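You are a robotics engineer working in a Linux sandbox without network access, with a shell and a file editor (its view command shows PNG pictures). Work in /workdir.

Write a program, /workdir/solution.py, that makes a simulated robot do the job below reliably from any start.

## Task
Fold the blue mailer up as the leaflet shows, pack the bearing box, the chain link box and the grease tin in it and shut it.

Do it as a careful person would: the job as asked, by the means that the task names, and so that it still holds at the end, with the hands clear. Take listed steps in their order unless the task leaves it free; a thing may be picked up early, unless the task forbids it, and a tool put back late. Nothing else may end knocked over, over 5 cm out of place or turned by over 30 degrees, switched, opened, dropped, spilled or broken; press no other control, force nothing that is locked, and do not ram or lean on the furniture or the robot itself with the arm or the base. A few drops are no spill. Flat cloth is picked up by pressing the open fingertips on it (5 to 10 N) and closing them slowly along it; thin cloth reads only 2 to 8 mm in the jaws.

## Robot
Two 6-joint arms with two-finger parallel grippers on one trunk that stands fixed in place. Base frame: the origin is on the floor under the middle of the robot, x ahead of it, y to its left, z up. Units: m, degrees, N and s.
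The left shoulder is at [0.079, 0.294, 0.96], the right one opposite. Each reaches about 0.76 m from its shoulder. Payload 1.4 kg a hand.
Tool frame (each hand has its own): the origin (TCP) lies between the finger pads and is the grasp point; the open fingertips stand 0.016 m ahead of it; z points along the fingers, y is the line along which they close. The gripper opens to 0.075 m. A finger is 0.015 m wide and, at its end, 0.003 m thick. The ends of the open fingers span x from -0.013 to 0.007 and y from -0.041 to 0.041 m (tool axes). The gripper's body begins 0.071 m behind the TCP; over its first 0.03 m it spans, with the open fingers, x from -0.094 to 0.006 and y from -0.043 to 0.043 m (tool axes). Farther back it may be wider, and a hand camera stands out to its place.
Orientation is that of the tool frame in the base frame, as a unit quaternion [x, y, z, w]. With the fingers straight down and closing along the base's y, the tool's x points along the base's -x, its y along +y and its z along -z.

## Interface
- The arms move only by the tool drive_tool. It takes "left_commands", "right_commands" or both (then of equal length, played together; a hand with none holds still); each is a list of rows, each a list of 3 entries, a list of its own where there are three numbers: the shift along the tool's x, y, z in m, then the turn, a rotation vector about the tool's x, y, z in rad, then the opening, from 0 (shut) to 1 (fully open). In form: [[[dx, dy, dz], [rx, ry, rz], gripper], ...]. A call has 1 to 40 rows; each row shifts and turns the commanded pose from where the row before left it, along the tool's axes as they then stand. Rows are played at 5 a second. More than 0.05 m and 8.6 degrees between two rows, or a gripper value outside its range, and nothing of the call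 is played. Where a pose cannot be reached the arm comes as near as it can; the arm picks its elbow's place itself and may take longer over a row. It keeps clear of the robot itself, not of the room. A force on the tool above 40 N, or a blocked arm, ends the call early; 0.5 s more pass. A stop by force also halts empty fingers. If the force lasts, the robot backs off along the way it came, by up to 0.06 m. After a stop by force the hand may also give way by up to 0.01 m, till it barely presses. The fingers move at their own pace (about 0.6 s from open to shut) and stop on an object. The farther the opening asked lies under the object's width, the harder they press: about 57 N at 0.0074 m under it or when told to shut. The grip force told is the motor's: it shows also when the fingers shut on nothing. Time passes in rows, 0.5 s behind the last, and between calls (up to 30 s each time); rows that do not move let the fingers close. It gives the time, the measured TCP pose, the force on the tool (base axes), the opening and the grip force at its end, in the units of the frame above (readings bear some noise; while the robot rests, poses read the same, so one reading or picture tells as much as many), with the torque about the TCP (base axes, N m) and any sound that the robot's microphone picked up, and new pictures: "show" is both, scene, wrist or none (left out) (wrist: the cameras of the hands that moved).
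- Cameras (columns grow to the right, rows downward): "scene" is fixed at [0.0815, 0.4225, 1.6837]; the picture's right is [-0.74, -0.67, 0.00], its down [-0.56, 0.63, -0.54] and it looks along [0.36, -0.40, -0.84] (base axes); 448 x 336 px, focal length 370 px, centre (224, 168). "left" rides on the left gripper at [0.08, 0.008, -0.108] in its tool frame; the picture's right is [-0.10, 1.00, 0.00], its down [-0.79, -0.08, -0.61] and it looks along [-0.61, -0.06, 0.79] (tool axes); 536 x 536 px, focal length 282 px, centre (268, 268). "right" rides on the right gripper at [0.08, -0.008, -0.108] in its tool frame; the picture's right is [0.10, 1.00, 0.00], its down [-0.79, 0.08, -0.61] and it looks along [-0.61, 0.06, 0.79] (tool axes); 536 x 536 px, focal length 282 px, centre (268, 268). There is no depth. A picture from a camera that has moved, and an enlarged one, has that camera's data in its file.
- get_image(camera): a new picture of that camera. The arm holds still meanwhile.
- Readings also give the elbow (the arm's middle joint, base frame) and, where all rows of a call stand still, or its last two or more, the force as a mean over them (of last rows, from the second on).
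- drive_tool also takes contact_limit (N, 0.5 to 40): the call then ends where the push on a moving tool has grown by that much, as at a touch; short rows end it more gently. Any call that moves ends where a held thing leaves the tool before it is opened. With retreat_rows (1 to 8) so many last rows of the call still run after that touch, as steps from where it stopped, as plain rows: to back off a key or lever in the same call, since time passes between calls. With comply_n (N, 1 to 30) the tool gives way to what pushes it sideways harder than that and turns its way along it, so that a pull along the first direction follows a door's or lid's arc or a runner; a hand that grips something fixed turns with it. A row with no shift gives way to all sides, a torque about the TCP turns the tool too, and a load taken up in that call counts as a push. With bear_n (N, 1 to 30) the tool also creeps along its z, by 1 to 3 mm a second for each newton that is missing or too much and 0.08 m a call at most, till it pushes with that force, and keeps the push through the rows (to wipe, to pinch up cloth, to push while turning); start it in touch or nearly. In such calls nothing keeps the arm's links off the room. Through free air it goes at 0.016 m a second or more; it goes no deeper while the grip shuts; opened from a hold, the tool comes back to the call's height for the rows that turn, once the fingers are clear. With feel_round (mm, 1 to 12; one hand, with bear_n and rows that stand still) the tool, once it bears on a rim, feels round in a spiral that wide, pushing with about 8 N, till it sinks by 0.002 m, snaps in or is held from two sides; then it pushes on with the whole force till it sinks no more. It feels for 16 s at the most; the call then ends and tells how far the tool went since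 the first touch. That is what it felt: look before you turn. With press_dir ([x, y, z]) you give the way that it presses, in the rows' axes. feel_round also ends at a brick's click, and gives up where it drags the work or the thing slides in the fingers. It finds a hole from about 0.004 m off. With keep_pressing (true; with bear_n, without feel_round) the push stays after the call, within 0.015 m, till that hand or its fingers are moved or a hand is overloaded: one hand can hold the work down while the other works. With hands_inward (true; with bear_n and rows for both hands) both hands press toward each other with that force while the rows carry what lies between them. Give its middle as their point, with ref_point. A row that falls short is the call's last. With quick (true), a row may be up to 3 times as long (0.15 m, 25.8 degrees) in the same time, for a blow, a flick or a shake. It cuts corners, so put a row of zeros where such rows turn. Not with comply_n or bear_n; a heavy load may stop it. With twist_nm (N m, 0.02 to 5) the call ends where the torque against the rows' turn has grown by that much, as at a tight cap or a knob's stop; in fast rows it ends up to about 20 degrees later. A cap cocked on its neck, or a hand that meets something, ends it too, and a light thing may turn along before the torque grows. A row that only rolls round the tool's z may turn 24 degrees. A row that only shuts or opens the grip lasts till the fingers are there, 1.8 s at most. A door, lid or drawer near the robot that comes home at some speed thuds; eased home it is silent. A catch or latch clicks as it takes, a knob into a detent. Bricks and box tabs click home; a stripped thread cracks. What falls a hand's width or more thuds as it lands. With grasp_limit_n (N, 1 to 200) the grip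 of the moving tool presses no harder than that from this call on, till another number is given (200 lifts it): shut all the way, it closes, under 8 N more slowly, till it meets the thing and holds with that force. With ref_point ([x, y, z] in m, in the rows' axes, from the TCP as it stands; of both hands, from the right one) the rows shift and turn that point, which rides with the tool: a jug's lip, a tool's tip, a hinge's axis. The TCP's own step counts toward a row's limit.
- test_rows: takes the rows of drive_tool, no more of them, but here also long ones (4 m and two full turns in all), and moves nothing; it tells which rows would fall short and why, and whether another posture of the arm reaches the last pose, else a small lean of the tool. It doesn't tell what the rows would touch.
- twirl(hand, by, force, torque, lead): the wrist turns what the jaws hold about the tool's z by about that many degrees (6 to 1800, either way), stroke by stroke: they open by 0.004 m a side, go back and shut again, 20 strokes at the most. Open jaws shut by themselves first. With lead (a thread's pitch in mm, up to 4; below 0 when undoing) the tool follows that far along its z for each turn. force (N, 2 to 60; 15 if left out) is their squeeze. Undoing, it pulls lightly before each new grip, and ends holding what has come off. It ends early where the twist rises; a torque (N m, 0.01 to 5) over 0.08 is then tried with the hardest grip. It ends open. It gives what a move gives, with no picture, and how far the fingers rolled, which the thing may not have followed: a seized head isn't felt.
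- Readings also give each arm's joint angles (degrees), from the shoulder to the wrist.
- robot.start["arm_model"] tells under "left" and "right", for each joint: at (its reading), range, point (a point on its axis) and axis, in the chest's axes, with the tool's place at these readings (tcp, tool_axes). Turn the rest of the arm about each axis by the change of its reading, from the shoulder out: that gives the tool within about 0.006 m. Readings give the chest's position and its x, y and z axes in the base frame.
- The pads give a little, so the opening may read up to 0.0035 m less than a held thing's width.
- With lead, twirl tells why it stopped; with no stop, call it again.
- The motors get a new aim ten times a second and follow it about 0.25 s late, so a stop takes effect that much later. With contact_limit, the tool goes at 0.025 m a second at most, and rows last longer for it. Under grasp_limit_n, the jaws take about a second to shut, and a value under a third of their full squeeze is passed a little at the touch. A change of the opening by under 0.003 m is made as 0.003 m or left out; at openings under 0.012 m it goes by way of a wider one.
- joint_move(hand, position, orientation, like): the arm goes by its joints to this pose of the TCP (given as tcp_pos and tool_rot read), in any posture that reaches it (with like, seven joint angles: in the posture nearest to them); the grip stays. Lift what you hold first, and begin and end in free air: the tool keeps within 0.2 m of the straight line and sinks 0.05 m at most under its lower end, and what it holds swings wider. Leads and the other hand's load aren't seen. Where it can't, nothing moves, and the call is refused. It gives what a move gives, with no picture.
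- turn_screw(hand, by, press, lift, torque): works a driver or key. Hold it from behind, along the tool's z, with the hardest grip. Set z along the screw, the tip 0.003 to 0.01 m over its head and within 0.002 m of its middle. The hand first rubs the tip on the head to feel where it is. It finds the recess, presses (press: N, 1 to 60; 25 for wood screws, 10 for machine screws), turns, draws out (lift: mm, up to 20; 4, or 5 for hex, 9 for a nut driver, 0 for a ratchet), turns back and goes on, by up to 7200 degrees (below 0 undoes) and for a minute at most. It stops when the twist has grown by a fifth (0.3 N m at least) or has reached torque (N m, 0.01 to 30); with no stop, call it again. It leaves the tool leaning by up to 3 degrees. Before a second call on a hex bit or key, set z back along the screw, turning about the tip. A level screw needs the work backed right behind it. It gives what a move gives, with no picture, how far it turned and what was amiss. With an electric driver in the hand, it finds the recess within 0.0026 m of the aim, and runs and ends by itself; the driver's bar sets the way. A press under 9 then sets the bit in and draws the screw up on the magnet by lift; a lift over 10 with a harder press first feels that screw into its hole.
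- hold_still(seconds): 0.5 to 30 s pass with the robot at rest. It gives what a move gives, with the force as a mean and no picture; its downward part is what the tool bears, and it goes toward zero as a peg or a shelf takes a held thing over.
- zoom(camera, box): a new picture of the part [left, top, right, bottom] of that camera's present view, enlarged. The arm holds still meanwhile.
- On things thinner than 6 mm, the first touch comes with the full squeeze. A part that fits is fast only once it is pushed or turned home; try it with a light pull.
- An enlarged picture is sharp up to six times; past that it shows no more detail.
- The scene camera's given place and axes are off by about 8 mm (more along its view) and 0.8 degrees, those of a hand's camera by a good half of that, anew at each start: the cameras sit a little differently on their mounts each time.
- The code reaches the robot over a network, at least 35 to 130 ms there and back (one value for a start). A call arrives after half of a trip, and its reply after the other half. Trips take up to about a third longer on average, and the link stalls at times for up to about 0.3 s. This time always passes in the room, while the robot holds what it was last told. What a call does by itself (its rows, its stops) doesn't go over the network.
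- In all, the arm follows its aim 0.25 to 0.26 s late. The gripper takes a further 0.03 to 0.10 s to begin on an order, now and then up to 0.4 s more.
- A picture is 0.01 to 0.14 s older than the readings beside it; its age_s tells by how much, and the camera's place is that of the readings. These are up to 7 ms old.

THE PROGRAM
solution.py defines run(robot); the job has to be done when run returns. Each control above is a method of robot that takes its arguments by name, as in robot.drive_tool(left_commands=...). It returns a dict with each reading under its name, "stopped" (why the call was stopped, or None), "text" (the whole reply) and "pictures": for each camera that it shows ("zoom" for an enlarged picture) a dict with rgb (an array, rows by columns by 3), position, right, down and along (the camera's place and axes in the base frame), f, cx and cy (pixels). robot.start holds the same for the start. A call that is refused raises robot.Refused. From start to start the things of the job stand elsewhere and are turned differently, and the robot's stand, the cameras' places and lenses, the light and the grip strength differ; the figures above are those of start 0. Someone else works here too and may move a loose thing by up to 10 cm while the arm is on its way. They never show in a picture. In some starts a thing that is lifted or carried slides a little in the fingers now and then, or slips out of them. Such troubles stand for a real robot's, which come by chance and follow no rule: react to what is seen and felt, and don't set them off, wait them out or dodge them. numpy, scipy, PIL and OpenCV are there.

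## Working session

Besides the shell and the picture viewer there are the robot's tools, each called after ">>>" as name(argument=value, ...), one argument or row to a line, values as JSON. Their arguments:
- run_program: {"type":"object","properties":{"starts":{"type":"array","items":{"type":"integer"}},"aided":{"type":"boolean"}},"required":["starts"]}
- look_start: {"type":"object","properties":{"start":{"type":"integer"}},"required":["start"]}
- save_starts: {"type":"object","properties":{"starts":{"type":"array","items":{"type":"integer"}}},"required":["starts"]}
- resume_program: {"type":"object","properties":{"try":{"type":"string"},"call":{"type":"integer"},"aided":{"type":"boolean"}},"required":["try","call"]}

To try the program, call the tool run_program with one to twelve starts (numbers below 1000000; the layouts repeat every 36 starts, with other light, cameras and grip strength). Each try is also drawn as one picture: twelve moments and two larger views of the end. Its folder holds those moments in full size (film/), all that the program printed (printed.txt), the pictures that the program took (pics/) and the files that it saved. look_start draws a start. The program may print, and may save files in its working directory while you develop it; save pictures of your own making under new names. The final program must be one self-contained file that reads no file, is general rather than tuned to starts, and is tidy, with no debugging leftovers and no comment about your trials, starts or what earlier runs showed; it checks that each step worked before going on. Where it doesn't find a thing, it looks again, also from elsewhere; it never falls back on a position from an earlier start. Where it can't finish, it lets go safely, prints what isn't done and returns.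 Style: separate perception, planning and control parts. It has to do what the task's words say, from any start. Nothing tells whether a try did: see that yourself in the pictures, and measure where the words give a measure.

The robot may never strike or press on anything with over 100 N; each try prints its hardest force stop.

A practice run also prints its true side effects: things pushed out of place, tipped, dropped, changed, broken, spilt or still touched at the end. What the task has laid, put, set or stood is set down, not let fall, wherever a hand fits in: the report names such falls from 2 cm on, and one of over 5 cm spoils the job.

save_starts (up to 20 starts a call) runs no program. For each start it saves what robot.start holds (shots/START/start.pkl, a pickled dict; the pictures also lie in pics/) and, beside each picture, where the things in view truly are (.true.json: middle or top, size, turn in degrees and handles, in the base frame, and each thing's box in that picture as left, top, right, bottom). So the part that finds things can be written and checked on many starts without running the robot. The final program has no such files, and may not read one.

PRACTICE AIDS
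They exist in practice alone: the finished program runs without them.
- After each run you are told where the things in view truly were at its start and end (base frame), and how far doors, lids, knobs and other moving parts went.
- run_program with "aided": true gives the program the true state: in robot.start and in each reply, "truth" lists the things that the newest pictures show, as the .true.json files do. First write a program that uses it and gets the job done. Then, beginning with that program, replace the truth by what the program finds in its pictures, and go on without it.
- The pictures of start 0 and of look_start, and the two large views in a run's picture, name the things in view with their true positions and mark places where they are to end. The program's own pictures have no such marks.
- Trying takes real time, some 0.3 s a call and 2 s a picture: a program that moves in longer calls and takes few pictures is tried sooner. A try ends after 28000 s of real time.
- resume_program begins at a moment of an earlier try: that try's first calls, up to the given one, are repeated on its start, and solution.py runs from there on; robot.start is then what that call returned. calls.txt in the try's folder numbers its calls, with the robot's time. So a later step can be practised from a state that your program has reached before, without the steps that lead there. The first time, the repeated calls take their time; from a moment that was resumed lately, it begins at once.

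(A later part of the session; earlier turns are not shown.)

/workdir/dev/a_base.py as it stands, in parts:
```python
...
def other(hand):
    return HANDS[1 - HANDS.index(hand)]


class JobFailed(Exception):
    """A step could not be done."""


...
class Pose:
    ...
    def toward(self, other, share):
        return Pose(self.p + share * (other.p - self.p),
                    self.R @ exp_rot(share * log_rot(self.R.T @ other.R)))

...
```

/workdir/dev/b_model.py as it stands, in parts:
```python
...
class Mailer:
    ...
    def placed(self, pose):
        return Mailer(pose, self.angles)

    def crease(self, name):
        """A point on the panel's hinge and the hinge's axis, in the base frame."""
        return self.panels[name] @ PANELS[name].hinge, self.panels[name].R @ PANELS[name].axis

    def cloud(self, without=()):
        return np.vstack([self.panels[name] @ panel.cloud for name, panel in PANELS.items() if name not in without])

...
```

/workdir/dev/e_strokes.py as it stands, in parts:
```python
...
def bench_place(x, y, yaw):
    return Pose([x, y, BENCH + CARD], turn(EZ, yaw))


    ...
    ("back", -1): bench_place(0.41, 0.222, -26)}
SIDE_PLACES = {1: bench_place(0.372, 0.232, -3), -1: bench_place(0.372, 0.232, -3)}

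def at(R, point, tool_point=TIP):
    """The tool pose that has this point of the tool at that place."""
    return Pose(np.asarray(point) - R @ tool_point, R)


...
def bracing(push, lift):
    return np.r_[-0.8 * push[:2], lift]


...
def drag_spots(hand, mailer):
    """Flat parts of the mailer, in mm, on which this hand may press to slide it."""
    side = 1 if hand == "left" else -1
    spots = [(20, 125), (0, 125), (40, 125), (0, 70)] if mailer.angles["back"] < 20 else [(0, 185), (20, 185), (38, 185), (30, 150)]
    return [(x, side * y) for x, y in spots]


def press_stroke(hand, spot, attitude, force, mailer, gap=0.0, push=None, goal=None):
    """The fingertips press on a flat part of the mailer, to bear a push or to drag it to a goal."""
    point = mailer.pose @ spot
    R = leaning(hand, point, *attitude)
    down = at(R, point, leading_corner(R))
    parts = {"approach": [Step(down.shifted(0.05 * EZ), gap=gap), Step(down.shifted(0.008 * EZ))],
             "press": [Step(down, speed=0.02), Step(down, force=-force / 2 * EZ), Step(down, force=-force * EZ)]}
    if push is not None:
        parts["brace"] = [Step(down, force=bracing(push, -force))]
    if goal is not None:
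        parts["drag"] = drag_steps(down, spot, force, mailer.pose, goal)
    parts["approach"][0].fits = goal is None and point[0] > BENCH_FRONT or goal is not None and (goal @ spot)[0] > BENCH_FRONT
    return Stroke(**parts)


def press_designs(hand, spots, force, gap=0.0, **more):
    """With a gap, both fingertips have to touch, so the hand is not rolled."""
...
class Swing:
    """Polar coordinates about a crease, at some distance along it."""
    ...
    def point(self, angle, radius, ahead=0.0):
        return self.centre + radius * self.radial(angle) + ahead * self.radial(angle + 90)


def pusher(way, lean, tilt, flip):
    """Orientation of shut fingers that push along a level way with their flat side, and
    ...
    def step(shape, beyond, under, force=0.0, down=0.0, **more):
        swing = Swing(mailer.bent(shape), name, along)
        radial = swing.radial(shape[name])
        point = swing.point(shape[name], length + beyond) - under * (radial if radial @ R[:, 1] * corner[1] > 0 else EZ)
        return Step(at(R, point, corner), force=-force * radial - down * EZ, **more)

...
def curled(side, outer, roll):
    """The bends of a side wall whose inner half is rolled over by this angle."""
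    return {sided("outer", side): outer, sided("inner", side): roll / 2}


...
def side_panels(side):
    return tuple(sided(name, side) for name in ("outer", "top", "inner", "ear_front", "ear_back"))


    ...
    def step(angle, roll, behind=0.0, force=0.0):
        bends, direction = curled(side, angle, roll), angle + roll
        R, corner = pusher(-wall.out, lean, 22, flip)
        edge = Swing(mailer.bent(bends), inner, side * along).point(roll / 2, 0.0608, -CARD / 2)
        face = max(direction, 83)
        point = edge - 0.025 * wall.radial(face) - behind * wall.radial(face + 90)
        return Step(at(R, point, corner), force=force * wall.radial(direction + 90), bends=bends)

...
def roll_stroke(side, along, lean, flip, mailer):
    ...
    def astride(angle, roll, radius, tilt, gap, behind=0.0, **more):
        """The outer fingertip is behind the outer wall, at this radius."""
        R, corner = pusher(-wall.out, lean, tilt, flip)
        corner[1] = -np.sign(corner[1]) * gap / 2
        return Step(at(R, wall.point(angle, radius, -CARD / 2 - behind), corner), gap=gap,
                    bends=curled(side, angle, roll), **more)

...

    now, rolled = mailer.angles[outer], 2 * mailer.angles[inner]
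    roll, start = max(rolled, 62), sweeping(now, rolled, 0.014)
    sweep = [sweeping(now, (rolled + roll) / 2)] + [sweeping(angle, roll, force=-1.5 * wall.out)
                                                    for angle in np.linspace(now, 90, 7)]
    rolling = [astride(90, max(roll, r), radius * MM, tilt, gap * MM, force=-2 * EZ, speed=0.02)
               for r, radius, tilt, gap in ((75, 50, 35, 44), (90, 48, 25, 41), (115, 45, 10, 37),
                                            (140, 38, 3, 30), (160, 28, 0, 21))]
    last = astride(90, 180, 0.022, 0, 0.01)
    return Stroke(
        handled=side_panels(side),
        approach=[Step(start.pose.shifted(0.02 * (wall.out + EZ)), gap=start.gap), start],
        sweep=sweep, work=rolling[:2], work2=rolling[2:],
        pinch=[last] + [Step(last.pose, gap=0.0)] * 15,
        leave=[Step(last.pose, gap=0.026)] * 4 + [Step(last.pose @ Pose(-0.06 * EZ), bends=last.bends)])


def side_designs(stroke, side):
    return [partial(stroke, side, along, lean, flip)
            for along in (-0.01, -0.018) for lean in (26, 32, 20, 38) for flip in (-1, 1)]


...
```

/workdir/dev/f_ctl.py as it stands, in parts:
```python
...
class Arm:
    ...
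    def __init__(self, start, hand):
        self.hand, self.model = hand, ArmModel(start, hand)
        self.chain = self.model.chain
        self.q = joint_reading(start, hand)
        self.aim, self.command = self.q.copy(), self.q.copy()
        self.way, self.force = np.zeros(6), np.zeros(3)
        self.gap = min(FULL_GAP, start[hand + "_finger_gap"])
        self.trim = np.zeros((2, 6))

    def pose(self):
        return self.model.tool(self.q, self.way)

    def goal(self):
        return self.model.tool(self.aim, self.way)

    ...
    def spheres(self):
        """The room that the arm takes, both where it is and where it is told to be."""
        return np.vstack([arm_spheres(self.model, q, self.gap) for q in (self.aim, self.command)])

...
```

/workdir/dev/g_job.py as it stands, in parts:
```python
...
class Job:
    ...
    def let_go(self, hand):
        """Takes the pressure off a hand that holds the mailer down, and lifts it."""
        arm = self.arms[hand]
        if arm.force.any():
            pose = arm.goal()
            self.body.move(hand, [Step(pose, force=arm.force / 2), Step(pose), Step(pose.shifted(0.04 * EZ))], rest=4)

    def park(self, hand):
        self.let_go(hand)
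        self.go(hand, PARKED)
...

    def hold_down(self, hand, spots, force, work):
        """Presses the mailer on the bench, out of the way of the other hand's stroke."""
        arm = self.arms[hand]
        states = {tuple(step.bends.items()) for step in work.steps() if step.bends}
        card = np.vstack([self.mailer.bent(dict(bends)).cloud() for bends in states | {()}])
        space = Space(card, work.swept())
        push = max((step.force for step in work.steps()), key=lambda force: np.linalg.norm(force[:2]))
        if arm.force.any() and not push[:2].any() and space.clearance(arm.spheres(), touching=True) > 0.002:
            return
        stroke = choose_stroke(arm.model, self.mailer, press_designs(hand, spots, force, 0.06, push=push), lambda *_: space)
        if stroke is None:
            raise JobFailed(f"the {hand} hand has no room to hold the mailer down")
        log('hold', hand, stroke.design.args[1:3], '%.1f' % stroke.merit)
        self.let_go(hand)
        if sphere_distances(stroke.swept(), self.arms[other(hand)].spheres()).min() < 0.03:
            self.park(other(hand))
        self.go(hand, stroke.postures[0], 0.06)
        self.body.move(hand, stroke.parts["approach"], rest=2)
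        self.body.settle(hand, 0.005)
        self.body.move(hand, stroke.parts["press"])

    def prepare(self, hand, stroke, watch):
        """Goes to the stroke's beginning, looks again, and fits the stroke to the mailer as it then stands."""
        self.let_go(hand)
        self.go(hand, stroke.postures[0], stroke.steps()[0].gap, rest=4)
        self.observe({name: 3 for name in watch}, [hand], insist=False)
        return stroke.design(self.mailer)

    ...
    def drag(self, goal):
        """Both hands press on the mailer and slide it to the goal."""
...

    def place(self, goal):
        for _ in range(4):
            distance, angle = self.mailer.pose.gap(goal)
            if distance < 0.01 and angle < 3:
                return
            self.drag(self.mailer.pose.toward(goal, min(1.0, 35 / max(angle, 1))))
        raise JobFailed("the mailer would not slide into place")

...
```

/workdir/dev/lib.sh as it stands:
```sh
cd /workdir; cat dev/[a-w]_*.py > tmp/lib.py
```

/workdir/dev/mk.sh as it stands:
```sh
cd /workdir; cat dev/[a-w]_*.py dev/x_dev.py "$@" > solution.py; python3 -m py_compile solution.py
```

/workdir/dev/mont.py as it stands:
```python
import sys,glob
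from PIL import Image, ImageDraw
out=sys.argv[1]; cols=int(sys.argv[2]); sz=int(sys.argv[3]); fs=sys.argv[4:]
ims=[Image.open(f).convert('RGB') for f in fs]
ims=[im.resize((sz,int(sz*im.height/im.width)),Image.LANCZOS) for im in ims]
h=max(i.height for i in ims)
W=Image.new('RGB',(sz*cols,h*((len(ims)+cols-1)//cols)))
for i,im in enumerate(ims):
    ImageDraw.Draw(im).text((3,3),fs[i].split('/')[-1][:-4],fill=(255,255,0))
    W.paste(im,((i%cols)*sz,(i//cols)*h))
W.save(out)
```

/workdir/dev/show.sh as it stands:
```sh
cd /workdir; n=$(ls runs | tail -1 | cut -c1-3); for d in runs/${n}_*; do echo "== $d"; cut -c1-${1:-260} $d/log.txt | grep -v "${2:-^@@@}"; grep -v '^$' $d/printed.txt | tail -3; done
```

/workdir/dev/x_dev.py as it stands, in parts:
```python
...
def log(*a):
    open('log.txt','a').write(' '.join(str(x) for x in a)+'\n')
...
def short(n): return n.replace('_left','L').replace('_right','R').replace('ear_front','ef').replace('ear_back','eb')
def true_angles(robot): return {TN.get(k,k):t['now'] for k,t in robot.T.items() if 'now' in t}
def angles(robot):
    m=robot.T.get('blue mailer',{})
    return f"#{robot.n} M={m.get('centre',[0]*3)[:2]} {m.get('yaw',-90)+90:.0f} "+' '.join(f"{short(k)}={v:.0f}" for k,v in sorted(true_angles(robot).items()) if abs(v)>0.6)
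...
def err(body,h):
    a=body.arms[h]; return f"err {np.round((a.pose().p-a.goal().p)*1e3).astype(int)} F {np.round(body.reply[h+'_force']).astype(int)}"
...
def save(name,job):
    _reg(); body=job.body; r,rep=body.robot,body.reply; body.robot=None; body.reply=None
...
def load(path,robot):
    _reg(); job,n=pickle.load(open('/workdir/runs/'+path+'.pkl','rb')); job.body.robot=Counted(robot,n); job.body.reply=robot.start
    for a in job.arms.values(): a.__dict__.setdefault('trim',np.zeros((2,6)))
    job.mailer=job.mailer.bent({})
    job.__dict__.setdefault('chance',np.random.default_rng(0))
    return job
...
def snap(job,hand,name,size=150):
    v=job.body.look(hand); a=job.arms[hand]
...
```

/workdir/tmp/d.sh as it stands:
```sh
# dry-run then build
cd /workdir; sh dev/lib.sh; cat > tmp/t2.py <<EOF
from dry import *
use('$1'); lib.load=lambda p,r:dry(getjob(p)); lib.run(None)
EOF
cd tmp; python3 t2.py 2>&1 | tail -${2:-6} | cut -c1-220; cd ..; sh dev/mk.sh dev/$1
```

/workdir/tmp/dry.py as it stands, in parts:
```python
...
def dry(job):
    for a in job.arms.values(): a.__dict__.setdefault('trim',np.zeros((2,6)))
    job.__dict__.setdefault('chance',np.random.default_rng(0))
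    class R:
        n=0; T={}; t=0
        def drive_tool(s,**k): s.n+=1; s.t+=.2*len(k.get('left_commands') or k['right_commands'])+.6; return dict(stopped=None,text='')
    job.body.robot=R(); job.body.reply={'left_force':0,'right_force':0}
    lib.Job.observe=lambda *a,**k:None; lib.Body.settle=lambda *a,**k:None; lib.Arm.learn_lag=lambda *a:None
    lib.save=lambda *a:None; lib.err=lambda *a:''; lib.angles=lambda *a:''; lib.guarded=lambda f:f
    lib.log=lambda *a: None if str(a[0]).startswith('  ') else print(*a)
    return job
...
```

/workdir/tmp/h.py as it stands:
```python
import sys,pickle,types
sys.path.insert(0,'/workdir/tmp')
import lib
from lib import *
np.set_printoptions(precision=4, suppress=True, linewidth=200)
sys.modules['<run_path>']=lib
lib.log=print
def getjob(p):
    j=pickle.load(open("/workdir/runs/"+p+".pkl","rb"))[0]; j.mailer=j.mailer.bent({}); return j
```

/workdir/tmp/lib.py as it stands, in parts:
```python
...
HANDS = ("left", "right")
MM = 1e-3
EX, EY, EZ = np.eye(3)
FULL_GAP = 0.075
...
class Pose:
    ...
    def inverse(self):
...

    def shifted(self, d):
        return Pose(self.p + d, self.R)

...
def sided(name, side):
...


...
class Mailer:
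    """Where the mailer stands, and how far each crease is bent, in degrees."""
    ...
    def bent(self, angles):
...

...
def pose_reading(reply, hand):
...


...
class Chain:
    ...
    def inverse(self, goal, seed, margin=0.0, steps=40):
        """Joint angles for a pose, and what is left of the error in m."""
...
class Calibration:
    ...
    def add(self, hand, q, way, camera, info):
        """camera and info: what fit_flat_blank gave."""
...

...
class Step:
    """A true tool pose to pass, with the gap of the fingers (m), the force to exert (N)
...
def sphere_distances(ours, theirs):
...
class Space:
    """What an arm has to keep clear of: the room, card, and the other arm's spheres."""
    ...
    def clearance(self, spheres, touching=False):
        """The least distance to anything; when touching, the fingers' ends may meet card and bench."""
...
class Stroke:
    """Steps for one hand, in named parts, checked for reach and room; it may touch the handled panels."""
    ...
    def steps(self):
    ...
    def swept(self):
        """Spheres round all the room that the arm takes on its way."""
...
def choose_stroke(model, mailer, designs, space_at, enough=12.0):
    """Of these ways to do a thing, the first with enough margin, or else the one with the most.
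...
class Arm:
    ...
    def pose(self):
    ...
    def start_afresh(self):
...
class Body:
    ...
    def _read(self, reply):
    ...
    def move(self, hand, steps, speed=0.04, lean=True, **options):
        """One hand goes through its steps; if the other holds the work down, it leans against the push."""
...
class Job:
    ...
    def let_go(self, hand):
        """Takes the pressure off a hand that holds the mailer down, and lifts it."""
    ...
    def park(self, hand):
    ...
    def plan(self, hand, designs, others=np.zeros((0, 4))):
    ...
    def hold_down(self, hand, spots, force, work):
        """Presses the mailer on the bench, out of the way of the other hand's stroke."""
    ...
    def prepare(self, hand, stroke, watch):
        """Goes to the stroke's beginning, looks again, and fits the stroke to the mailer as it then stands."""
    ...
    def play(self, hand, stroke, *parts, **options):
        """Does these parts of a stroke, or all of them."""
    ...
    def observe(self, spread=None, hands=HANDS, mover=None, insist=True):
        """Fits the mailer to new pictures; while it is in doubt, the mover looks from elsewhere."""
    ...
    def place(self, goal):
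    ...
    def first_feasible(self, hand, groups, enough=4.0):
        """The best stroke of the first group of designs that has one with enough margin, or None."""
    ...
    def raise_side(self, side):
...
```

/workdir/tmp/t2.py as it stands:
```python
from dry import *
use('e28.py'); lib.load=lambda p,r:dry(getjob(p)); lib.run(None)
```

```bash
cd /workdir; cat >> dev/x_dev.py <<'EOF'
def resync(job,hands=HANDS):
    r=job.body.robot
    for h in hands:
        P=job.body.reply
        rep=job.body._read(r.joint_move(hand=h,position=list(np.add(P[h+'_tcp_pos'],[0,0,.004])),orientation=P[h+'_tool_rot'],like=P[h+'_joint angles']))
        a=job.arms[h]; a.start_afresh(); a.gap=min(FULL_GAP,rep[h+'_finger_gap']); a.trim*=0
        a.command=a.chain.inverse(pose_reading(P,h).shifted([0,0,.004]),a.q)[0]
        log('resync',h,np.round(np.degrees(a.command-a.q),1))
def rawup(job,h,d,g):
    R=pose_reading(job.body.reply,h).R; n=int(d/.005)
    job.body._read(job.body.robot.drive_tool(**{h+'_commands':[[(R.T@EZ*d/n).tolist(),[0,0,0],g]]*n+[[[0,0,0],[0,0,0],g]]*3}))
def state(job,name,*names):
    T=true_angles(job.body.robot); log(name,*[f"{short(n)}={T.get(n,-99):.1f}" for n in names])
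EOF
cat > dev/e29.py <<'EOF'
@guarded
def run(robot):
    job=load('054_start0/k333',robot); job.body.robot.n=360; job.snaps=0
    rawup(job,'right',.07,.4); rawup(job,'left',.07,robot.start['left_finger_gap']/.075)
    resync(job)
    job.mailer=Mailer(bench_place(.39,.224,2),dict(front=83,back=84,ear_front_left=79,ear_back_left=85,ear_front_right=90,ear_back_right=90,outer_right=90,inner_right=90))
    job.observe(dict(front=4,back=4,ear_front_left=8,ear_back_left=8,outer_right=2,inner_right=1))
    job.park('left')
    save('e',job)
    s=job.plan('right',[partial(press_stroke,'right',np.array([0,-.0893,.063]),(l,sw,0),8) for l in (0,15) for sw in (0,-25,-50)])
    s=job.prepare('right',s,[])
    job.play('right',s,'approach')
    snap(job,'right','a')
    p=s.parts['press'][0].pose
    for f in (0,4,8,12,16,20,25,30):
        job.body.move('right',[Step(p,force=-f*EZ,speed=.02)]*2,rest=2)
        state(job,f,'front','back','outer_right','top_right','inner_right'); log(err(job.body,'right'))
    snap(job,'right','b')
    job.let_go('right')
    state(job,'end','front','back','outer_right','top_right','inner_right')
    snap(job,'right','c')
    save('f',job)
EOF
sed -i 's/    parts\["approach"\]\[0\].fits = goal is None and point\[0\] > BENCH_FRONT/    parts["approach"][0].fits = goal is None and point[0] > BENCH_FRONT/' dev/e_strokes.py; sh dev/mk.sh dev/e29.py
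```

```text
(no output)
```

>>> resume_program(
  try="058_start0",
  call=360,
  aided=true,
)

```text
start 0: the program ran to its end; ended at 857 s after 7 calls; force stops 0; side effects: none; picture: runs/059_start0/film.png
truly, at the start (base frame, m): blue mailer middle [0.488, 0.246, 0.741], turned -85.0 degrees; bearing box middle [0.511, -0.099, 0.752], turned -27.0 degrees; blue mailer inside top [0.492, 0.246, 0.743], turned -85.0 degrees; chain link box middle [0.473, -0.162, 0.752], turned -34.0 degrees; grease tin middle [0.436, -0.224, 0.753], turned -31.0 degrees; blue mailer front wall middle [0.401, 0.238, 0.741], turned to 0.0 degrees (shut 90.0, open 0.0); blue mailer right front ear middle [0.412, 0.124, 0.741], turned to -0.0 degrees (shut 90.0, open 0.0); blue mailer left front ear middle [0.392, 0.353, 0.741], turned to -0.0 degrees (shut 90.0, open 0.0); blue mailer right outer wall middle [0.499, 0.121, 0.741], turned to -0.0 degrees (shut 90.0, open 0.0); blue mailer right wall top middle [0.502, 0.087, 0.741], turned to 0.0 degrees (shut 90.0, open 0.0); blue mailer left outer wall middle [0.477, 0.37, 0.741], turned to -0.0 degrees (shut 90.0, open 0.0); blue mailer right inner wall middle [0.505, 0.053, 0.741], turned to 0.0 degrees (shut 90.0, open 0.0); blue mailer back wall middle [0.576, 0.254, 0.741], turned to -0.0 degrees (shut 90.0, open 0.0); blue mailer left wall top middle [0.474, 0.405, 0.741], turned to 0.0 degrees (shut 90.0, open 0.0); blue mailer right back ear middle [0.584, 0.139, 0.741], turned to 0.0 degrees (shut 90.0, open 0.0); blue mailer left inner wall middle [0.471, 0.439, 0.741], turned to 0.0 degrees (shut 90.0, open 0.0)
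truly, at the end (base frame, m): blue mailer middle [0.388, 0.221, 0.741], turned -86.0 degrees; bearing box middle [0.511, -0.099, 0.752], turned -27.0 degrees; blue mailer inside top [0.392, 0.221, 0.743], turned -86.0 degrees; chain link box middle [0.473, -0.162, 0.752], turned -34.0 degrees; grease tin middle [0.436, -0.224, 0.753], turned -31.0 degrees; blue mailer right wall top middle [0.394, 0.131, 0.805], turned to 76.5 degrees (shut 90.0, open 0.0); blue mailer right front ear middle [0.359, 0.129, 0.775], turned to 89.5 degrees (shut 90.0, open 0.0); blue mailer right inner wall middle [0.394, 0.135, 0.775], turned to 102.6 degrees (shut 90.0, open 0.0); blue mailer right outer wall middle [0.394, 0.128, 0.773], turned to 89.6 degrees (shut 90.0, open 0.0); blue mailer front wall middle [0.328, 0.217, 0.772], turned to 82.9 degrees (shut 90.0, open 0.0); blue mailer right lid wing middle [0.465, 0.121, 0.859], turned to -1.2 degrees (shut 90.0, open 0.0); blue mailer lid middle [0.458, 0.226, 0.859], turned to -0.4 degrees (shut 90.0, open 0.0); blue mailer back wall middle [0.448, 0.225, 0.773], turned to 83.6 degrees (shut 90.0, open 0.0); blue mailer tuck flap middle [0.468, 0.226, 0.941], turned to -0.0 degrees (shut 90.0, open 0.0); blue mailer left front ear middle [0.346, 0.315, 0.774], turned to 75.7 degrees (shut 90.0, open 0.0); blue mailer left back ear middle [0.419, 0.322, 0.774], turned to 70.2 degrees (shut 90.0, open 0.0)
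truly, parts that move: blue mailer front wall turns from 90 (shut) to 0 (open) degrees: 0 at the start, 0 to 83 on the way, 82.9 at the end; blue mailer right front ear turns from 90 (shut) to 0 (open) degrees: -0 at the start, -0 to 89.9 on the way, 89.5 at the end; blue mailer left front ear turns from 90 (shut) to 0 (open) degrees: -0 at the start, -0 to 134.5 on the way, 75.7 at the end; blue mailer right outer wall turns from 90 (shut) to 0 (open) degrees: -0 at the start, -0 to 90.3 on the way, 89.6 at the end; blue mailer right wall top turns from 90 (shut) to 0 (open) degrees: 0 at the start, 0 to 77.6 on the way, 76.5 at the end; blue mailer left outer wall turns from 90 (shut) to 0 (open) degrees: -0 at the start, -0 to -0 on the way, 0 at the end; blue mailer right inner wall turns from 90 (shut) to 0 (open) degrees: 0 at the start, 0 to 102.9 on the way, 102.6 at the end; blue mailer back wall turns from 90 (shut) to 0 (open) degrees: -0 at the start, -0 to 84.9 on the way, 83.6 at the end
```

```bash
cd /workdir; sh dev/show.sh 220
```

```text
== runs/059_start0
      #361 efL=76 M=[0.391, 0.223, 0.741] 2.0 t0
      #362 ebL=70 M=[0.388, 0.221, 0.741] 4.0 t0
resync left [-0.1 -0.4 -0.4  0.7 -0.1 -0.2]
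resync right [ 0.  -0.1 -1.   0.8 -0.1 -0.1]
  see#366 [0.38  0.219] 2.8 s0.90/291 front=83 back=83 ebL=71 efL=77 innerR=90(103) 
CHECKPOINT e 367 t 856.5
EXC JobFailed('the right hand has no room to work') [('plan', 1684)]
```

```bash
cd /workdir; cat >> dev/e_strokes.py <<'EOF'


def seat_stroke(side, along, lean, flip, mailer):
    """The shut fingertips press on the top of the rolled side wall, which sends its tabs home."""
    wall = Swing(mailer, sided("outer", side), side * along)
    R, corner = pusher(-wall.out, lean, 0, flip)
    top = at(R, wall.point(90, 0.0645, 0.004), corner * [1, 0, 1])
    return Stroke(
        handled=side_panels(side),
        approach=[Step(top.shifted(0.03 * EZ), gap=0.0), Step(top.shifted(0.008 * EZ))],
        work=[Step(top, speed=0.02)] + [Step(top, force=-force * EZ) for force in (4, 8, 12, 16, 20, 20, 20)],
        leave=[Step(top, force=-10 * EZ), Step(top), Step(top.shifted(0.035 * EZ))])
EOF
cat > dev/e29.py <<'EOF'
@guarded
def run(robot):
    job=load('059_start0/e',robot)
    s=job.plan('right',[partial(seat_stroke,-1,0,l,f) for l in (15,26,32) for f in (-1,1)])
    s=job.prepare('right',s,[])
    job.play('right',s,'approach')
    snap(job,'right','a')
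    p=s.parts['work'][0].pose
    for f in (0,4,8,12,16,20,25,30):
        job.body.move('right',[Step(p,force=-f*EZ,speed=.02)]*2,rest=2)
        state(job,f,'front','back','outer_right','top_right','inner_right'); log(err(job.body,'right'))
    snap(job,'right','b')
    job.let_go('right')
    state(job,'end','front','back','outer_right','top_right','inner_right')
    snap(job,'right','c')
    save('f',job)
EOF
sed -i 's/^lib.snap=.*/lib.snap=lambda *a:None; lib.state=lambda *a:None/' tmp/dry.py; sh tmp/d.sh e29.py
```

```text
(no output)
```

>>> resume_program(
  try="059_start0",
  call=367,
  aided=true,
)

```text
start 0: the program ran to its end; ended at 878 s after 17 calls; force stops 0; side effects: none; picture: runs/060_start0/film.png
truly, at the start (base frame, m): blue mailer middle [0.488, 0.246, 0.741], turned -85.0 degrees; bearing box middle [0.511, -0.099, 0.752], turned -27.0 degrees; blue mailer inside top [0.492, 0.246, 0.743], turned -85.0 degrees; chain link box middle [0.473, -0.162, 0.752], turned -34.0 degrees; grease tin middle [0.436, -0.224, 0.753], turned -31.0 degrees; blue mailer front wall middle [0.401, 0.238, 0.741], turned to 0.0 degrees (shut 90.0, open 0.0); blue mailer right front ear middle [0.412, 0.124, 0.741], turned to -0.0 degrees (shut 90.0, open 0.0); blue mailer left front ear middle [0.392, 0.353, 0.741], turned to -0.0 degrees (shut 90.0, open 0.0); blue mailer right outer wall middle [0.499, 0.121, 0.741], turned to -0.0 degrees (shut 90.0, open 0.0); blue mailer right wall top middle [0.502, 0.087, 0.741], turned to 0.0 degrees (shut 90.0, open 0.0); blue mailer left outer wall middle [0.477, 0.37, 0.741], turned to -0.0 degrees (shut 90.0, open 0.0); blue mailer right inner wall middle [0.505, 0.053, 0.741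], turned to 0.0 degrees (shut 90.0, open 0.0); blue mailer back wall middle [0.576, 0.254, 0.741], turned to -0.0 degrees (shut 90.0, open 0.0); blue mailer left wall top middle [0.474, 0.405, 0.741], turned to 0.0 degrees (shut 90.0, open 0.0); blue mailer right back ear middle [0.584, 0.139, 0.741], turned to 0.0 degrees (shut 90.0, open 0.0); blue mailer left inner wall middle [0.471, 0.439, 0.741], turned to 0.0 degrees (shut 90.0, open 0.0)
truly, at the end (base frame, m): blue mailer middle [0.388, 0.221, 0.741], turned -86.0 degrees; bearing box middle [0.511, -0.099, 0.752], turned -27.0 degrees; blue mailer inside top [0.392, 0.221, 0.743], turned -86.0 degrees; blue mailer right wall top middle [0.394, 0.131, 0.805], turned to 80.6 degrees (shut 90.0, open 0.0); blue mailer right lid wing middle [0.457, 0.12, 0.86], turned to -1.2 degrees (shut 90.0, open 0.0); blue mailer right inner wall middle [0.394, 0.135, 0.775], turned to 98.6 degrees (shut 90.0, open 0.0); blue mailer right outer wall middle [0.394, 0.128, 0.773], turned to 89.6 degrees (shut 90.0, open 0.0); blue mailer right front ear middle [0.362, 0.129, 0.773], turned to 89.5 degrees (shut 90.0, open 0.0); blue mailer lid middle [0.45, 0.225, 0.859], turned to -0.4 degrees (shut 90.0, open 0.0); blue mailer front wall middle [0.331, 0.218, 0.773], turned to 87.6 degrees (shut 90.0, open 0.0); blue mailer tuck flap middle [0.454, 0.225, 0.942], turned to -0.0 degrees (shut 90.0, open 0.0); blue mailer back wall middle [0.446, 0.225, 0.773], turned to 87.7 degrees (shut 90.0, open 0.0); blue mailer left lid wing middle [0.443, 0.33, 0.86], turned to 0.0 degrees (shut 90.0, open 0.0); blue mailer left front ear middle [0.349, 0.315, 0.773], turned to 75.7 degrees (shut 90.0, open 0.0); blue mailer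 left back ear middle [0.416, 0.322, 0.773], turned to 70.2 degrees (shut 90.0, open 0.0); blue mailer left outer wall middle [0.381, 0.346, 0.742], turned to 0.0 degrees (shut 90.0, open 0.0)
truly, parts that move: blue mailer front wall turns from 90 (shut) to 0 (open) degrees: 0 at the start, 0 to 87.6 on the way, 87.6 at the end; blue mailer right front ear turns from 90 (shut) to 0 (open) degrees: -0 at the start, -0 to 89.5 on the way, 89.5 at the end; blue mailer left front ear turns from 90 (shut) to 0 (open) degrees: -0 at the start, -0 to 79.1 on the way, 75.7 at the end; blue mailer right outer wall turns from 90 (shut) to 0 (open) degrees: -0 at the start, -0 to 89.6 on the way, 89.6 at the end; blue mailer right wall top turns from 90 (shut) to 0 (open) degrees: 0 at the start, 0 to 80.6 on the way, 80.6 at the end; blue mailer left outer wall turns from 90 (shut) to 0 (open) degrees: -0 at the start, -0 to -0 on the way, 0 at the end; blue mailer right inner wall turns from 90 (shut) to 0 (open) degrees: 0 at the start, 0 to 102.6 on the way, 98.6 at the end; blue mailer back wall turns from 90 (shut) to 0 (open) degrees: -0 at the start, -0 to 87.7 on the way, 87.7 at the end
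```

```bash
cd /workdir; sh dev/show.sh 220
```

```text
== runs/060_start0
plan right seat_stroke -1 0 26 -1 m14
      #368 M=[0.388, 0.221, 0.741] 4.0 t0
  see#369 [0.379 0.22 ] 2.8 s0.95/146 innerR=91(103) 
      settle [ 0.04 -0.46 -0.02 -0.13  0.16 -0.07] 4.7
      settle [ 0.04 -0.36 -0.42  0.47  0.06  0.03] 5.1
snap a #373 M=[0.388, 0.221] 4 back=84 ebL=70 efL=76 efR=90 front=83 innerR=103 outerR=90 topR=76 wingR=-1 tip [  7.3 -89.6  76.6] err [1 1 5] F [3 4 1]
0 front=82.9 back=83.6 outerR=89.6 topR=76.5 innerR=102.6
err [-2 -3  0] F [1 2 0]
4 front=82.9 back=83.6 outerR=89.6 topR=76.5 innerR=102.6
err [-3 -3 -1] F [-1 -4  4]
8 front=83.0 back=83.6 outerR=89.6 topR=77.5 innerR=101.7
err [-3 -3 -2] F [-1 -2  7]
      #377 innerR=99 topR=80
12 front=83.1 back=83.6 outerR=89.6 topR=80.0 innerR=99.3
err [-4 -3 -3] F [-1 -2 12]
      #378 back=87 front=87
   SOUND 378 ['heard: click, click'] ['heard']
16 front=87.4 back=87.4 outerR=89.6 topR=80.4 innerR=98.9
err [-5 -3 -4] F [-1  2 17]
20 front=87.5 back=87.5 outerR=89.6 topR=80.4 innerR=98.9
err [-6 -4 -5] F [ 0  0 20]
25 front=87.5 back=87.6 outerR=89.6 topR=80.6 innerR=98.7
err [-7 -5 -8] F [-1 -1 23]
30 front=87.6 back=87.6 outerR=89.6 topR=80.6 innerR=98.6
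err [-7 -4 -8] F [-1 -1 22]
snap b #382 M=[0.388, 0.221] 4 back=88 ebL=70 efL=76 efR=90 front=88 innerR=99 outerR=90 topR=81 wingR=-1 tip [ -2.3 -94.1  57.4] err [-7 -4 -8] F [-1 -1 22]
end front=87.6 back=87.7 outerR=89.6 topR=80.6 innerR=98.6
snap c #384 M=[0.388, 0.221] 4 back=88 efL=76 efR=90 front=88 innerR=99 outerR=90 topR=81 wingR=-1 tip [  4.  -91.9 105.3] err [ 0 -4  0] F [-3 -5 -2]
CHECKPOINT f 384 t 877.9
```

```bash
cd /workdir; python3 - <<'EOF'
import re
s=open('dev/e_strokes.py').read()
old=s[s.index("    last = astride(90, 180, 0.022, 0, 0.01)"):s.index("def side_designs")]
new='''    pinched, ironed = (astride(90, 180, radius, 0, 0.01) for radius in (0.024, 0.012))
    stroke = Stroke(
        handled=side_panels(side),
        approach=[Step(start.pose.shifted(0.02 * (wall.out + EZ)), gap=start.gap), start],
        sweep=sweep, work=rolling,
        pinch=[pinched] + [Step(pinched.pose, gap=0.0)] * 15,
        ease=[Step(pinched.pose)] * 6,
        iron=[Step(pinched.pose, force=-force * EZ) for force in (5, 10, 15)]
        + [Step(ironed.pose, force=-18 * EZ, speed=0.008)] * 2,
        relax=[Step(ironed.pose, force=-force * EZ) for force in (12, 6, 2)],
        leave=[Step(ironed.pose, gap=gap * MM) for gap in (13, 13, 13, 18, 24, 30, 30)]
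        + [Step(ironed.pose.shifted(0.075 * EZ), bends=ironed.bends)])
    stroke.grips = {"pinch": 50, "ease": 14, "iron": 14, "relax": 14}
    return stroke


'''
s=s.replace(old,new)
open('dev/e_strokes.py','w').write(s)
EOF
cat > dev/e30.py <<'EOF'
@guarded
def run(robot):
    job=load('051_start0/d4',robot)
    job.let_go('left')
    job.mailer=job.mailer.bent(dict(front=77,back=77,ear_front_left=72,ear_back_left=72,outer_right=36))
    job.observe(dict(front=5,back=5,outer_right=8,inner_right=4,ear_front_left=5,ear_back_left=5),mover='left')
    side=-1
    s=job.first_feasible('right',[side_designs(roll_stroke,side)])
    job.hold_down('left',[(x,-y*side) for y in (25,40,55) for x in (0,-8)],14,s)
    s=job.prepare('right',s,curled(side,0,0))
    save('g',job)
    for part in s.parts:
        job.play('right',s,part)
        state(job,part,'front','back','outer_right','top_right','inner_right','ear_front_right','ear_back_right')
        if part in ('work','pinch','iron','leave'): snap(job,'right',part); save('k'+part,job)
EOF
sh tmp/d.sh e30.py
```

```text
plan right roll_stroke -1 -0.01 26 -1 m13
hold left (array([-0.008,  0.04 ,  0.   ]), (40, -80, 0)) 9.7
```

>>> resume_program(
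  try="051_start0",
  call=305,
  aided=true,
)

```text
start 0: the program ran to its end; ended at 802 s after 26 calls; force stops 0; side effects: spares mailer is still touched; spares mailer right side is still touched; spares mailer right inner is still touched; picture: runs/061_start0/film.png
truly, at the start (base frame, m): blue mailer middle [0.488, 0.246, 0.741], turned -85.0 degrees; bearing box middle [0.511, -0.099, 0.752], turned -27.0 degrees; blue mailer inside top [0.492, 0.246, 0.743], turned -85.0 degrees; chain link box middle [0.473, -0.162, 0.752], turned -34.0 degrees; grease tin middle [0.436, -0.224, 0.753], turned -31.0 degrees; blue mailer front wall middle [0.401, 0.238, 0.741], turned to 0.0 degrees (shut 90.0, open 0.0); blue mailer right front ear middle [0.412, 0.124, 0.741], turned to -0.0 degrees (shut 90.0, open 0.0); blue mailer left front ear middle [0.392, 0.353, 0.741], turned to -0.0 degrees (shut 90.0, open 0.0); blue mailer right outer wall middle [0.499, 0.121, 0.741], turned to -0.0 degrees (shut 90.0, open 0.0); blue mailer right wall top middle [0.502, 0.087, 0.741], turned to 0.0 degrees (shut 90.0, open 0.0); blue mailer left outer wall middle [0.477, 0.37, 0.741], turned to -0.0 degrees (shut 90.0, open 0.0); blue mailer right inner wall middle [0.505, 0.053, 0.741], turned to 0.0 degrees (shut 90.0, open 0.0); blue mailer back wall middle [0.576, 0.254, 0.741], turned to -0.0 degrees (shut 90.0, open 0.0); blue mailer left wall top middle [0.474, 0.405, 0.741], turned to 0.0 degrees (shut 90.0, open 0.0); blue mailer right back ear middle [0.584, 0.139, 0.741], turned to 0.0 degrees (shut 90.0, open 0.0); blue mailer left inner wall middle [0.471, 0.439, 0.741], turned to 0.0 degrees (shut 90.0, open 0.0)
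truly, at the end (base frame, m): blue mailer middle [0.382, 0.232, 0.741], turned -93.0 degrees; bearing box middle [0.511, -0.099, 0.752], turned -27.0 degrees; blue mailer inside top [0.386, 0.231, 0.743], turned -93.0 degrees; chain link box middle [0.473, -0.162, 0.752], turned -34.0 degrees; grease tin middle [0.436, -0.224, 0.753], turned -31.0 degrees; blue mailer right wall top middle [0.378, 0.142, 0.807], turned to 34.3 degrees (shut 90.0, open 0.0); blue mailer right inner wall middle [0.379, 0.161, 0.784], turned to 110.4 degrees (shut 90.0, open 0.0); blue mailer right outer wall middle [0.378, 0.139, 0.773], turned to 91.1 degrees (shut 90.0, open 0.0); blue mailer right front ear middle [0.337, 0.145, 0.777], turned to 93.4 degrees (shut 90.0, open 0.0); blue mailer right back ear middle [0.418, 0.141, 0.777], turned to 93.4 degrees (shut 90.0, open 0.0); blue mailer left front ear middle [0.345, 0.33, 0.777], turned to 73.4 degrees (shut 90.0, open 0.0); blue mailer left back ear middle [0.429, 0.33, 0.776], turned to 65.2 degrees (shut 90.0, open 0.0); blue mailer front wall middle [0.317, 0.235, 0.772], turned to 74.7 degrees (shut 90.0, open 0.0); blue mailer left outer wall middle [0.388, 0.356, 0.742], turned to 0.8 degrees (shut 90.0, open 0.0); blue mailer back wall middle [0.446, 0.228, 0.772], turned to 75.3 degrees (shut 90.0, open 0.0); blue mailer right lid wing middle [0.464, 0.122, 0.856], turned to -0.2 degrees (shut 90.0, open 0.0)
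truly, parts that move: blue mailer front wall turns from 90 (shut) to 0 (open) degrees: 0 at the start, 0 to 86.8 on the way, 74.7 at the end; blue mailer right front ear turns from 90 (shut) to 0 (open) degrees: -0 at the start, -0 to 98.5 on the way, 93.4 at the end; blue mailer left front ear turns from 90 (shut) to 0 (open) degrees: -0 at the start, -0 to 73.5 on the way, 73.4 at the end; blue mailer right outer wall turns from 90 (shut) to 0 (open) degrees: -0 at the start, -0 to 92.5 on the way, 91.1 at the end; blue mailer right wall top turns from 90 (shut) to 0 (open) degrees: 0 at the start, 0 to 47 on the way, 34.3 at the end; blue mailer left outer wall turns from 90 (shut) to 0 (open) degrees: -0 at the start, -0 to 0.8 on the way, 0.8 at the end; blue mailer right inner wall turns from 90 (shut) to 0 (open) degrees: 0 at the start, 0 to 111.6 on the way, 110.4 at the end; blue mailer back wall turns from 90 (shut) to 0 (open) degrees: -0 at the start, -0 to 89.4 on the way, 75.3 at the end
```

```bash
cd /workdir; sh dev/show.sh 220
```

```text
== runs/061_start0
      #306 back=81 efL=74 front=80 M=[0.382, 0.232, 0.741] -3.0 t0
  see#308 [0.375 0.229] -3.2 s0.97/331 front=80 back=80 ebL=72 efL=74 outerR=23 innerR=19 ['inner_right']
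  see#310 [0.374 0.227] -3.1 s0.97/511 front=80 back=80 ebL=70 efL=73 outerR=25 innerR=19 ['inner_right']
  see#312 [0.374 0.227] -3.1 s0.95/712 front=80 back=80 ebL=70 efL=73 efR=72(69) outerR=24 innerR=20 ['inner_right']
plan right roll_stroke -1 -0.01 26 -1 m15
hold left (array([0.  , 0.04, 0.  ]), (40, -80, 0)) 9.0
      #316 ebL=66
  see#318 [0.376 0.23 ] -3.6 s0.89/241 ebL=70(65) innerR=18(5) 
CHECKPOINT g 318 t 778.1
snap s319approach #320 M=[0.382, 0.232] -3 back=80 ebL=65 ebR=74 efL=73 efR=69 front=80 innerR=5 outerL=1 outerR=26 topR=29 tip [  -1.4 -199.1   49.7] err [ 3 -1 -1] F [-2 -3  1]
CHECKPOINT k320 320 t 780.3
approach front=80.4 back=80.1 outerR=25.9 topR=29.4 innerR=4.7 efR=69.4 ebR=74.4
      #321 back=75 ebR=92 efR=93 front=72 innerR=10 outerR=90 topR=47
    sweep err [2 2 2] F [-1 -3  2]
snap s321sweep #322 M=[0.382, 0.232] -3 back=75 ebL=65 ebR=93 efL=73 efR=94 front=72 innerR=10 outerL=1 outerR=90 topR=47 tip [  3.5 -80.1  71.3] err [2 2 2] F [-1 -3  2]
CHECKPOINT k322 322 t 785.5
sweep front=72.1 back=74.6 outerR=89.7 topR=46.8 innerR=10.2 efR=93.5 ebR=92.6
      #323 ebR=99 efR=98 innerR=92 outerR=92 topR=42
    work err [ 2  3 23] F [-5 -6  9]
snap s323work #324 M=[0.382, 0.231] -3 back=74 ebL=65 ebR=99 efL=73 efR=98 front=73 innerR=93 outerL=1 outerR=92 topR=42 tip [ -2.3 -81.5  51.3] err [ 2  3 23] F [-5 -6  9]
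CHECKPOINT k324 324 t 792.7
work front=73.1 back=74.4 outerR=92.5 topR=41.6 innerR=92.6 efR=98.5 ebR=98.6
snap work #325 M=[0.382, 0.231] -3 back=74 ebL=65 ebR=98 efL=73 efR=98 front=73 innerR=93 outerL=1 outerR=92 topR=42 tip [ -2.3 -81.5  51.3] err [ 2  3 23] F [-5 -6  9]
CHECKPOINT kwork 325 t 792.7
      #326 ebR=94 efR=94 innerR=112 topR=32
    pinch err [ 5  4 28] F [-1 -1  7]
snap s326pinch #327 M=[0.382, 0.232] -3 back=75 ebL=65 ebR=94 efL=73 efR=94 front=74 innerR=112 outerL=1 outerR=91 topR=32 tip [ -1.1 -85.2  51.7] err [ 5  4 28] F [-1 -1  7]
CHECKPOINT k327 327 t 797.0
pinch front=73.7 back=74.6 outerR=91.3 topR=31.8 innerR=111.6 efR=93.7 ebR=93.8
snap pinch #328 M=[0.382, 0.232] -3 back=75 ebL=65 ebR=94 efL=73 efR=94 front=74 innerR=112 outerL=1 outerR=91 topR=32 tip [ -1.1 -85.2  51.7] err [ 5  4 28] F [-1 -1  7]
CHECKPOINT kpinch 328 t 797.0
    ease err [ 5  2 26] F [-3 -3  5]
snap s329ease #330 M=[0.382, 0.232] -3 back=75 ebL=65 ebR=93 efL=73 efR=93 front=74 innerR=111 outerL=1 outerR=91 topR=32 tip [ -1.1 -86.   51.3] err [ 5  2 26] F [-3 -3  5]
CHECKPOINT k330 330 t 799.3
ease front=74.1 back=74.9 outerR=90.8 topR=32.0 innerR=111.0 efR=92.7 ebR=92.7
      #331 front=75
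STOP stopped in row 12 (right hand): the arm was blocked; the commanded pos ['right', 'left'] ('left', [-3.3, 2.6, 18.0], [-0.7, 1.8, 5.2]) ('right', [-2.6, -3.1, 5.2], [-3.0, -0.9, 7.8])
EXC JobFailed('stopped in row 12 (right hand): the arm was blocked; the commanded pose is now the measured one') [('play', 1739), ('move', 1640), ('follow', 1632), ('_play', 1624)]
```

```bash
cd /workdir/runs/061_start0; python3 ../../dev/mont.py /workdir/tmp/m.png 3 400 s321sweep.png s323work.png s326pinch.png
```

```text
(no output)
```

View /workdir/tmp/m.png

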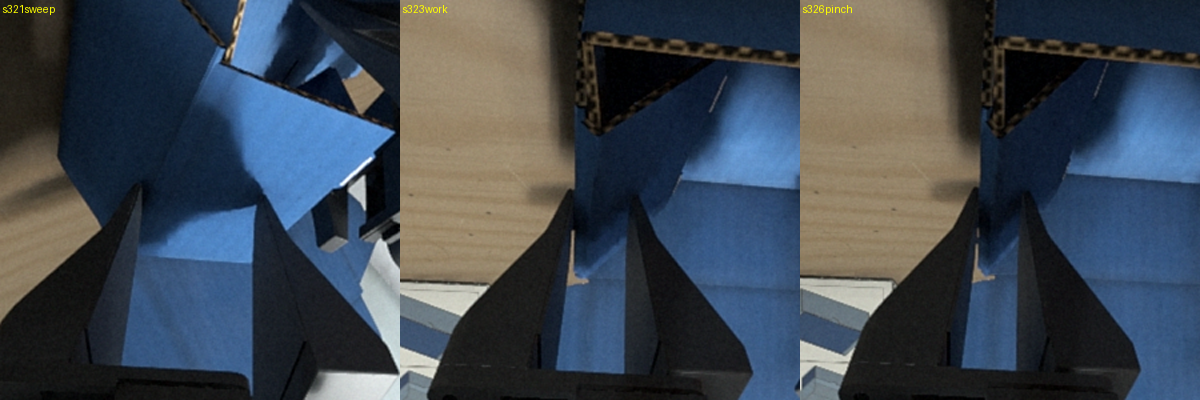

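```bash
cd /workdir; python3 - <<'EOF'
s=open('dev/e_strokes.py').read()
s=s.replace('''    spots = [(20, 125), (0, 125), (40, 125), (0, 70)] if mailer.angles["back"] < 20 else [(0, 185), (20, 185), (38, 185), (30, 150)]
''','''    if mailer.angles[sided("inner", side)] > 8:
        spots = [(0, 40), (0, 25), (-10, 50), (0, 10)]
    elif mailer.angles["back"] < 20:
        spots = [(20, 125), (0, 125), (40, 125), (0, 70)]
    else:
        spots = [(0, 185), (20, 185), (38, 185), (30, 150)]
''')
s=s.replace("SIDE_PLACES = {1: bench_place(0.372, 0.232, -3),","SIDE_PLACES = {1: bench_place(0.385, 0.15, -3),")
open('dev/e_strokes.py','w').write(s)
EOF
cat > dev/e31.py <<'EOF'
@guarded
def run(robot):
    job=load('060_start0/f',robot); job.snaps=0
    job.mailer=job.mailer.bent(dict(front=87.5,back=87.5))
    job.place(SIDE_PLACES[1])
    save('g',job)
    job.raise_side(1)
    save('h',job)
EOF
sh tmp/d.sh e31.py 12
```

```text
    use('e31.py'); lib.load=lambda p,r:dry(getjob(p)); lib.run(None)
                                                       ~~~~~~~^^^^^^
  File "<string>", line 5, in run
  File "/workdir/tmp/lib.py", line 1834, in place
    self.drag(self.mailer.pose.toward(goal, min(1.0, 35 / max(angle, 1))))
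    ~~~~~~~~~^^^^^^^^^^^^^^^^^^^^^^^^^^^^^^^^^^^^^^^^^^^^^^^^^^^^^^^^^^^^^
  File "/workdir/tmp/lib.py", line 1809, in drag
    strokes[hand] = self.plan(hand, press_designs(hand, drag_spots(hand, self.mailer), 8, goal=goal), taken)
                    ~~~~~~~~~^^^^^^^^^^^^^^^^^^^^^^^^^^^^^^^^^^^^^^^^^^^^^^^^^^^^^^^^^^^^^^^^^^^^^^^^^^^^^^^
  File "/workdir/tmp/lib.py", line 1708, in plan
    raise JobFailed(f"the {hand} hand has no room to work")
lib.JobFailed: the right hand has no room to work
```

```bash
cd /workdir; python3 - <<'EOF'
s=open('dev/e_strokes.py').read()
s=s.replace('''    if mailer.angles[sided("inner", side)] > 8:
        spots = [(0, 40), (0, 25), (-10, 50), (0, 10)]
    elif mailer''','''    if mailer''')
s+='''

def slide_steps(pose, start, goal):
    """The steps of a hand that holds the mailer and slides it from start to goal."""
    return [Step(start.toward(goal, k) @ start.inverse() @ pose, force=-2 * EZ) for k in np.linspace(0, 1, 6)[1:]]


def clasp_stroke(side, along, lean, flip, force, mailer, push=None, goal=None):
    """The jaws take a finished side wall, to bear a push or to slide the mailer to a goal."""
    wall = Swing(mailer, sided("outer", side), side * along)
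    R, corner = pusher(-wall.out, lean, 0, flip)
    pose = at(R, wall.point(90, 0.036, 0.0033), corner * [1, 0, 1])
    parts = {"approach": [Step(pose.shifted(0.045 * EZ), gap=0.032), Step(pose)],
             "press": [Step(pose, gap=0.0)] * 9 + [Step(pose, force=-force * k * EZ) for k in (0.5, 1)]}
    if push is not None:
        parts["brace"] = [Step(pose, force=bracing(push, -force))]
    if goal is not None:
        parts["slide"] = slide_steps(pose, mailer.pose, goal)
    stroke = Stroke(side_panels(side), **parts)
    stroke.grips = {"press": 40}
    return stroke


def clasp_designs(side, force, **more):
    return [partial(clasp_stroke, side, along, lean, flip, force, **more)
            for along in (-0.01, -0.022) for lean in (26, 34, 18, 42) for flip in (-1, 1)]
'''
open('dev/e_strokes.py','w').write(s)

s=open('dev/f_ctl.py').read()
s=s.replace('''        self.trim = np.zeros((2, 6))

''','''        self.trim = np.zeros((2, 6))
        self.clasping = False

''',1)
open('dev/f_ctl.py','w').write(s)

s=open('dev/x_dev.py').read()
s=s.replace("a.__dict__.setdefault('trim',np.zeros((2,6)))","a.__dict__.setdefault('clasping',False)").replace("    job.mailer=job.mailer.bent({})\n","    job.mailer=job.mailer.bent({}); job.snaps=0\n")
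open('dev/x_dev.py','w').write(s)
s=open('tmp/dry.py').read()
s=s.replace("a.__dict__.setdefault('trim',np.zeros((2,6)))","a.__dict__.setdefault('clasping',False)")
open('tmp/dry.py','w').write(s)

s=open('dev/g_job.py').read()
s=s.replace('''            pose = arm.goal()
            self.body.move(hand, [Step(pose, force=arm.force / 2), Step(pose), Step(pose.shifted(0.04 * EZ))], rest=4)
''','''            pose = arm.goal()
            opening = [Step(pose, gap=0.032)] * 5 * arm.clasping
            self.body.move(hand, [Step(pose, force=arm.force / 2), Step(pose), *opening, Step(pose.shifted(0.045 * EZ))], rest=4)
            arm.clasping = False
''')
old=s[s.index("    def hold_down(self"):s.index("    def prepare(self")]
new='''    def hold_down(self, hand, spots, force, work):
        """Holds the mailer on the bench, out of the way of the other hand's stroke: by the side
        wall once that is finished, and until then by pressing on one of these spots."""
        arm, side = self.arms[hand], side_of(hand)
        clasp = self.mailer.is_rolled(side)
        states = {tuple(step.bends.items()) for step in work.steps() if step.bends}
        card = np.vstack([self.mailer.bent(dict(bends)).cloud(side_panels(side) * clasp) for bends in states | {()}])
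        space = Space(card, work.swept())
        push = max((step.force for step in work.steps()), key=lambda force: np.linalg.norm(force[:2]))
        if arm.force.any() and (clasp or not push[:2].any()) and space.clearance(arm.spheres(), touching=True) > 0.002:
            self.body.move(hand, [Step(arm.goal(), force=-force * EZ)])
            return
        designs = clasp_designs(side, force, push=push) if clasp else press_designs(hand, spots, force, 0.06, push=push)
        stroke = choose_stroke(arm.model, self.mailer, designs, lambda *_: space)
        if stroke is None:
            raise JobFailed(f"the {hand} hand has no room to hold the mailer down")
        log('hold', hand, stroke.design.args[1:3], '%.1f' % stroke.merit)
        self.let_go(hand)
        if sphere_distances(stroke.swept(), self.arms[other(hand)].spheres()).min() < 0.03:
            self.park(other(hand))
        self.play(hand, self.prepare(hand, stroke, []), "approach", "press")
        arm.clasping = clasp

'''
s=s.replace(old,new)
s=s.replace('''    def place(self, goal):
''','''    def slide(self, goal):
        """The right hand takes its side wall and slides the mailer to the goal."""
        arm = self.arms["right"]
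        self.park("left")
        if not arm.clasping:
            stroke = self.plan("right", clasp_designs(-1, 2, goal=goal))
            self.play("right", self.prepare("right", stroke, []), "approach", "press")
            arm.clasping = True
        self.body.move("right", slide_steps(arm.goal(), self.mailer.pose, goal), rest=4)
        self.mailer = self.mailer.placed(goal)
        self.observe()

    def place(self, goal):
''')
s=s.replace('''            self.drag(self.mailer.pose.toward(goal, min(1.0, 35 / max(angle, 1))))''','''            move = self.slide if self.mailer.is_rolled(-1) else self.drag
            move(self.mailer.pose.toward(goal, min(1.0, 35 / max(angle, 1))))''')
open('dev/g_job.py','w').write(s)

s=open('dev/b_model.py').read()
s=s.replace('''    def crease(self, name):
''','''    def is_rolled(self, side):
        return self.angles[sided("inner", side)] > 80

    def crease(self, name):
''')
open('dev/b_model.py','w').write(s)
s=open('dev/a_base.py').read()
s=s.replace('''class JobFailed''','''def side_of(hand):
    return 1 - 2 * HANDS.index(hand)


class JobFailed''')
open('dev/a_base.py','w').write(s)
EOF
sh tmp/d.sh e31.py 12
```

```text
Traceback (most recent call last):
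  File "/workdir/tmp/t2.py", line 2, in <module>
    use('e31.py'); lib.load=lambda p,r:dry(getjob(p)); lib.run(None)
                                                       ~~~~~~~^^^^^^
  File "<string>", line 7, in run
  File "/workdir/tmp/lib.py", line 1952, in raise_side
    self.hold_down(other(hand), spots, 14, stroke)
    ~~~~~~~~~~~~~~^^^^^^^^^^^^^^^^^^^^^^^^^^^^^^^^
  File "/workdir/tmp/lib.py", line 1752, in hold_down
    card = np.vstack([self.mailer.bent(dict(bends)).cloud(side_panels(side) * clasp) for bends in states | {()}])
                                                          ~~~~~~~~~~~~~~~~~~^~~~~~~
TypeError: can't multiply sequence by non-int of type 'numpy.bool'
```

```bash
cd /workdir; sed -i 's/        return self.angles\[sided("inner", side)\] > 80/        return bool(self.angles[sided("inner", side)] > 80)/' dev/b_model.py; sh tmp/d.sh e31.py 12
```

```text
plan right clasp_stroke -1 -0.01 26 -1 2 m20
plan left lift_stroke inner_left 0.0 0.061 18 -1 m7
plan left raise_side_stroke 1 -0.01 26 -1 m27
hold right (-0.01, 26) 29.3
```

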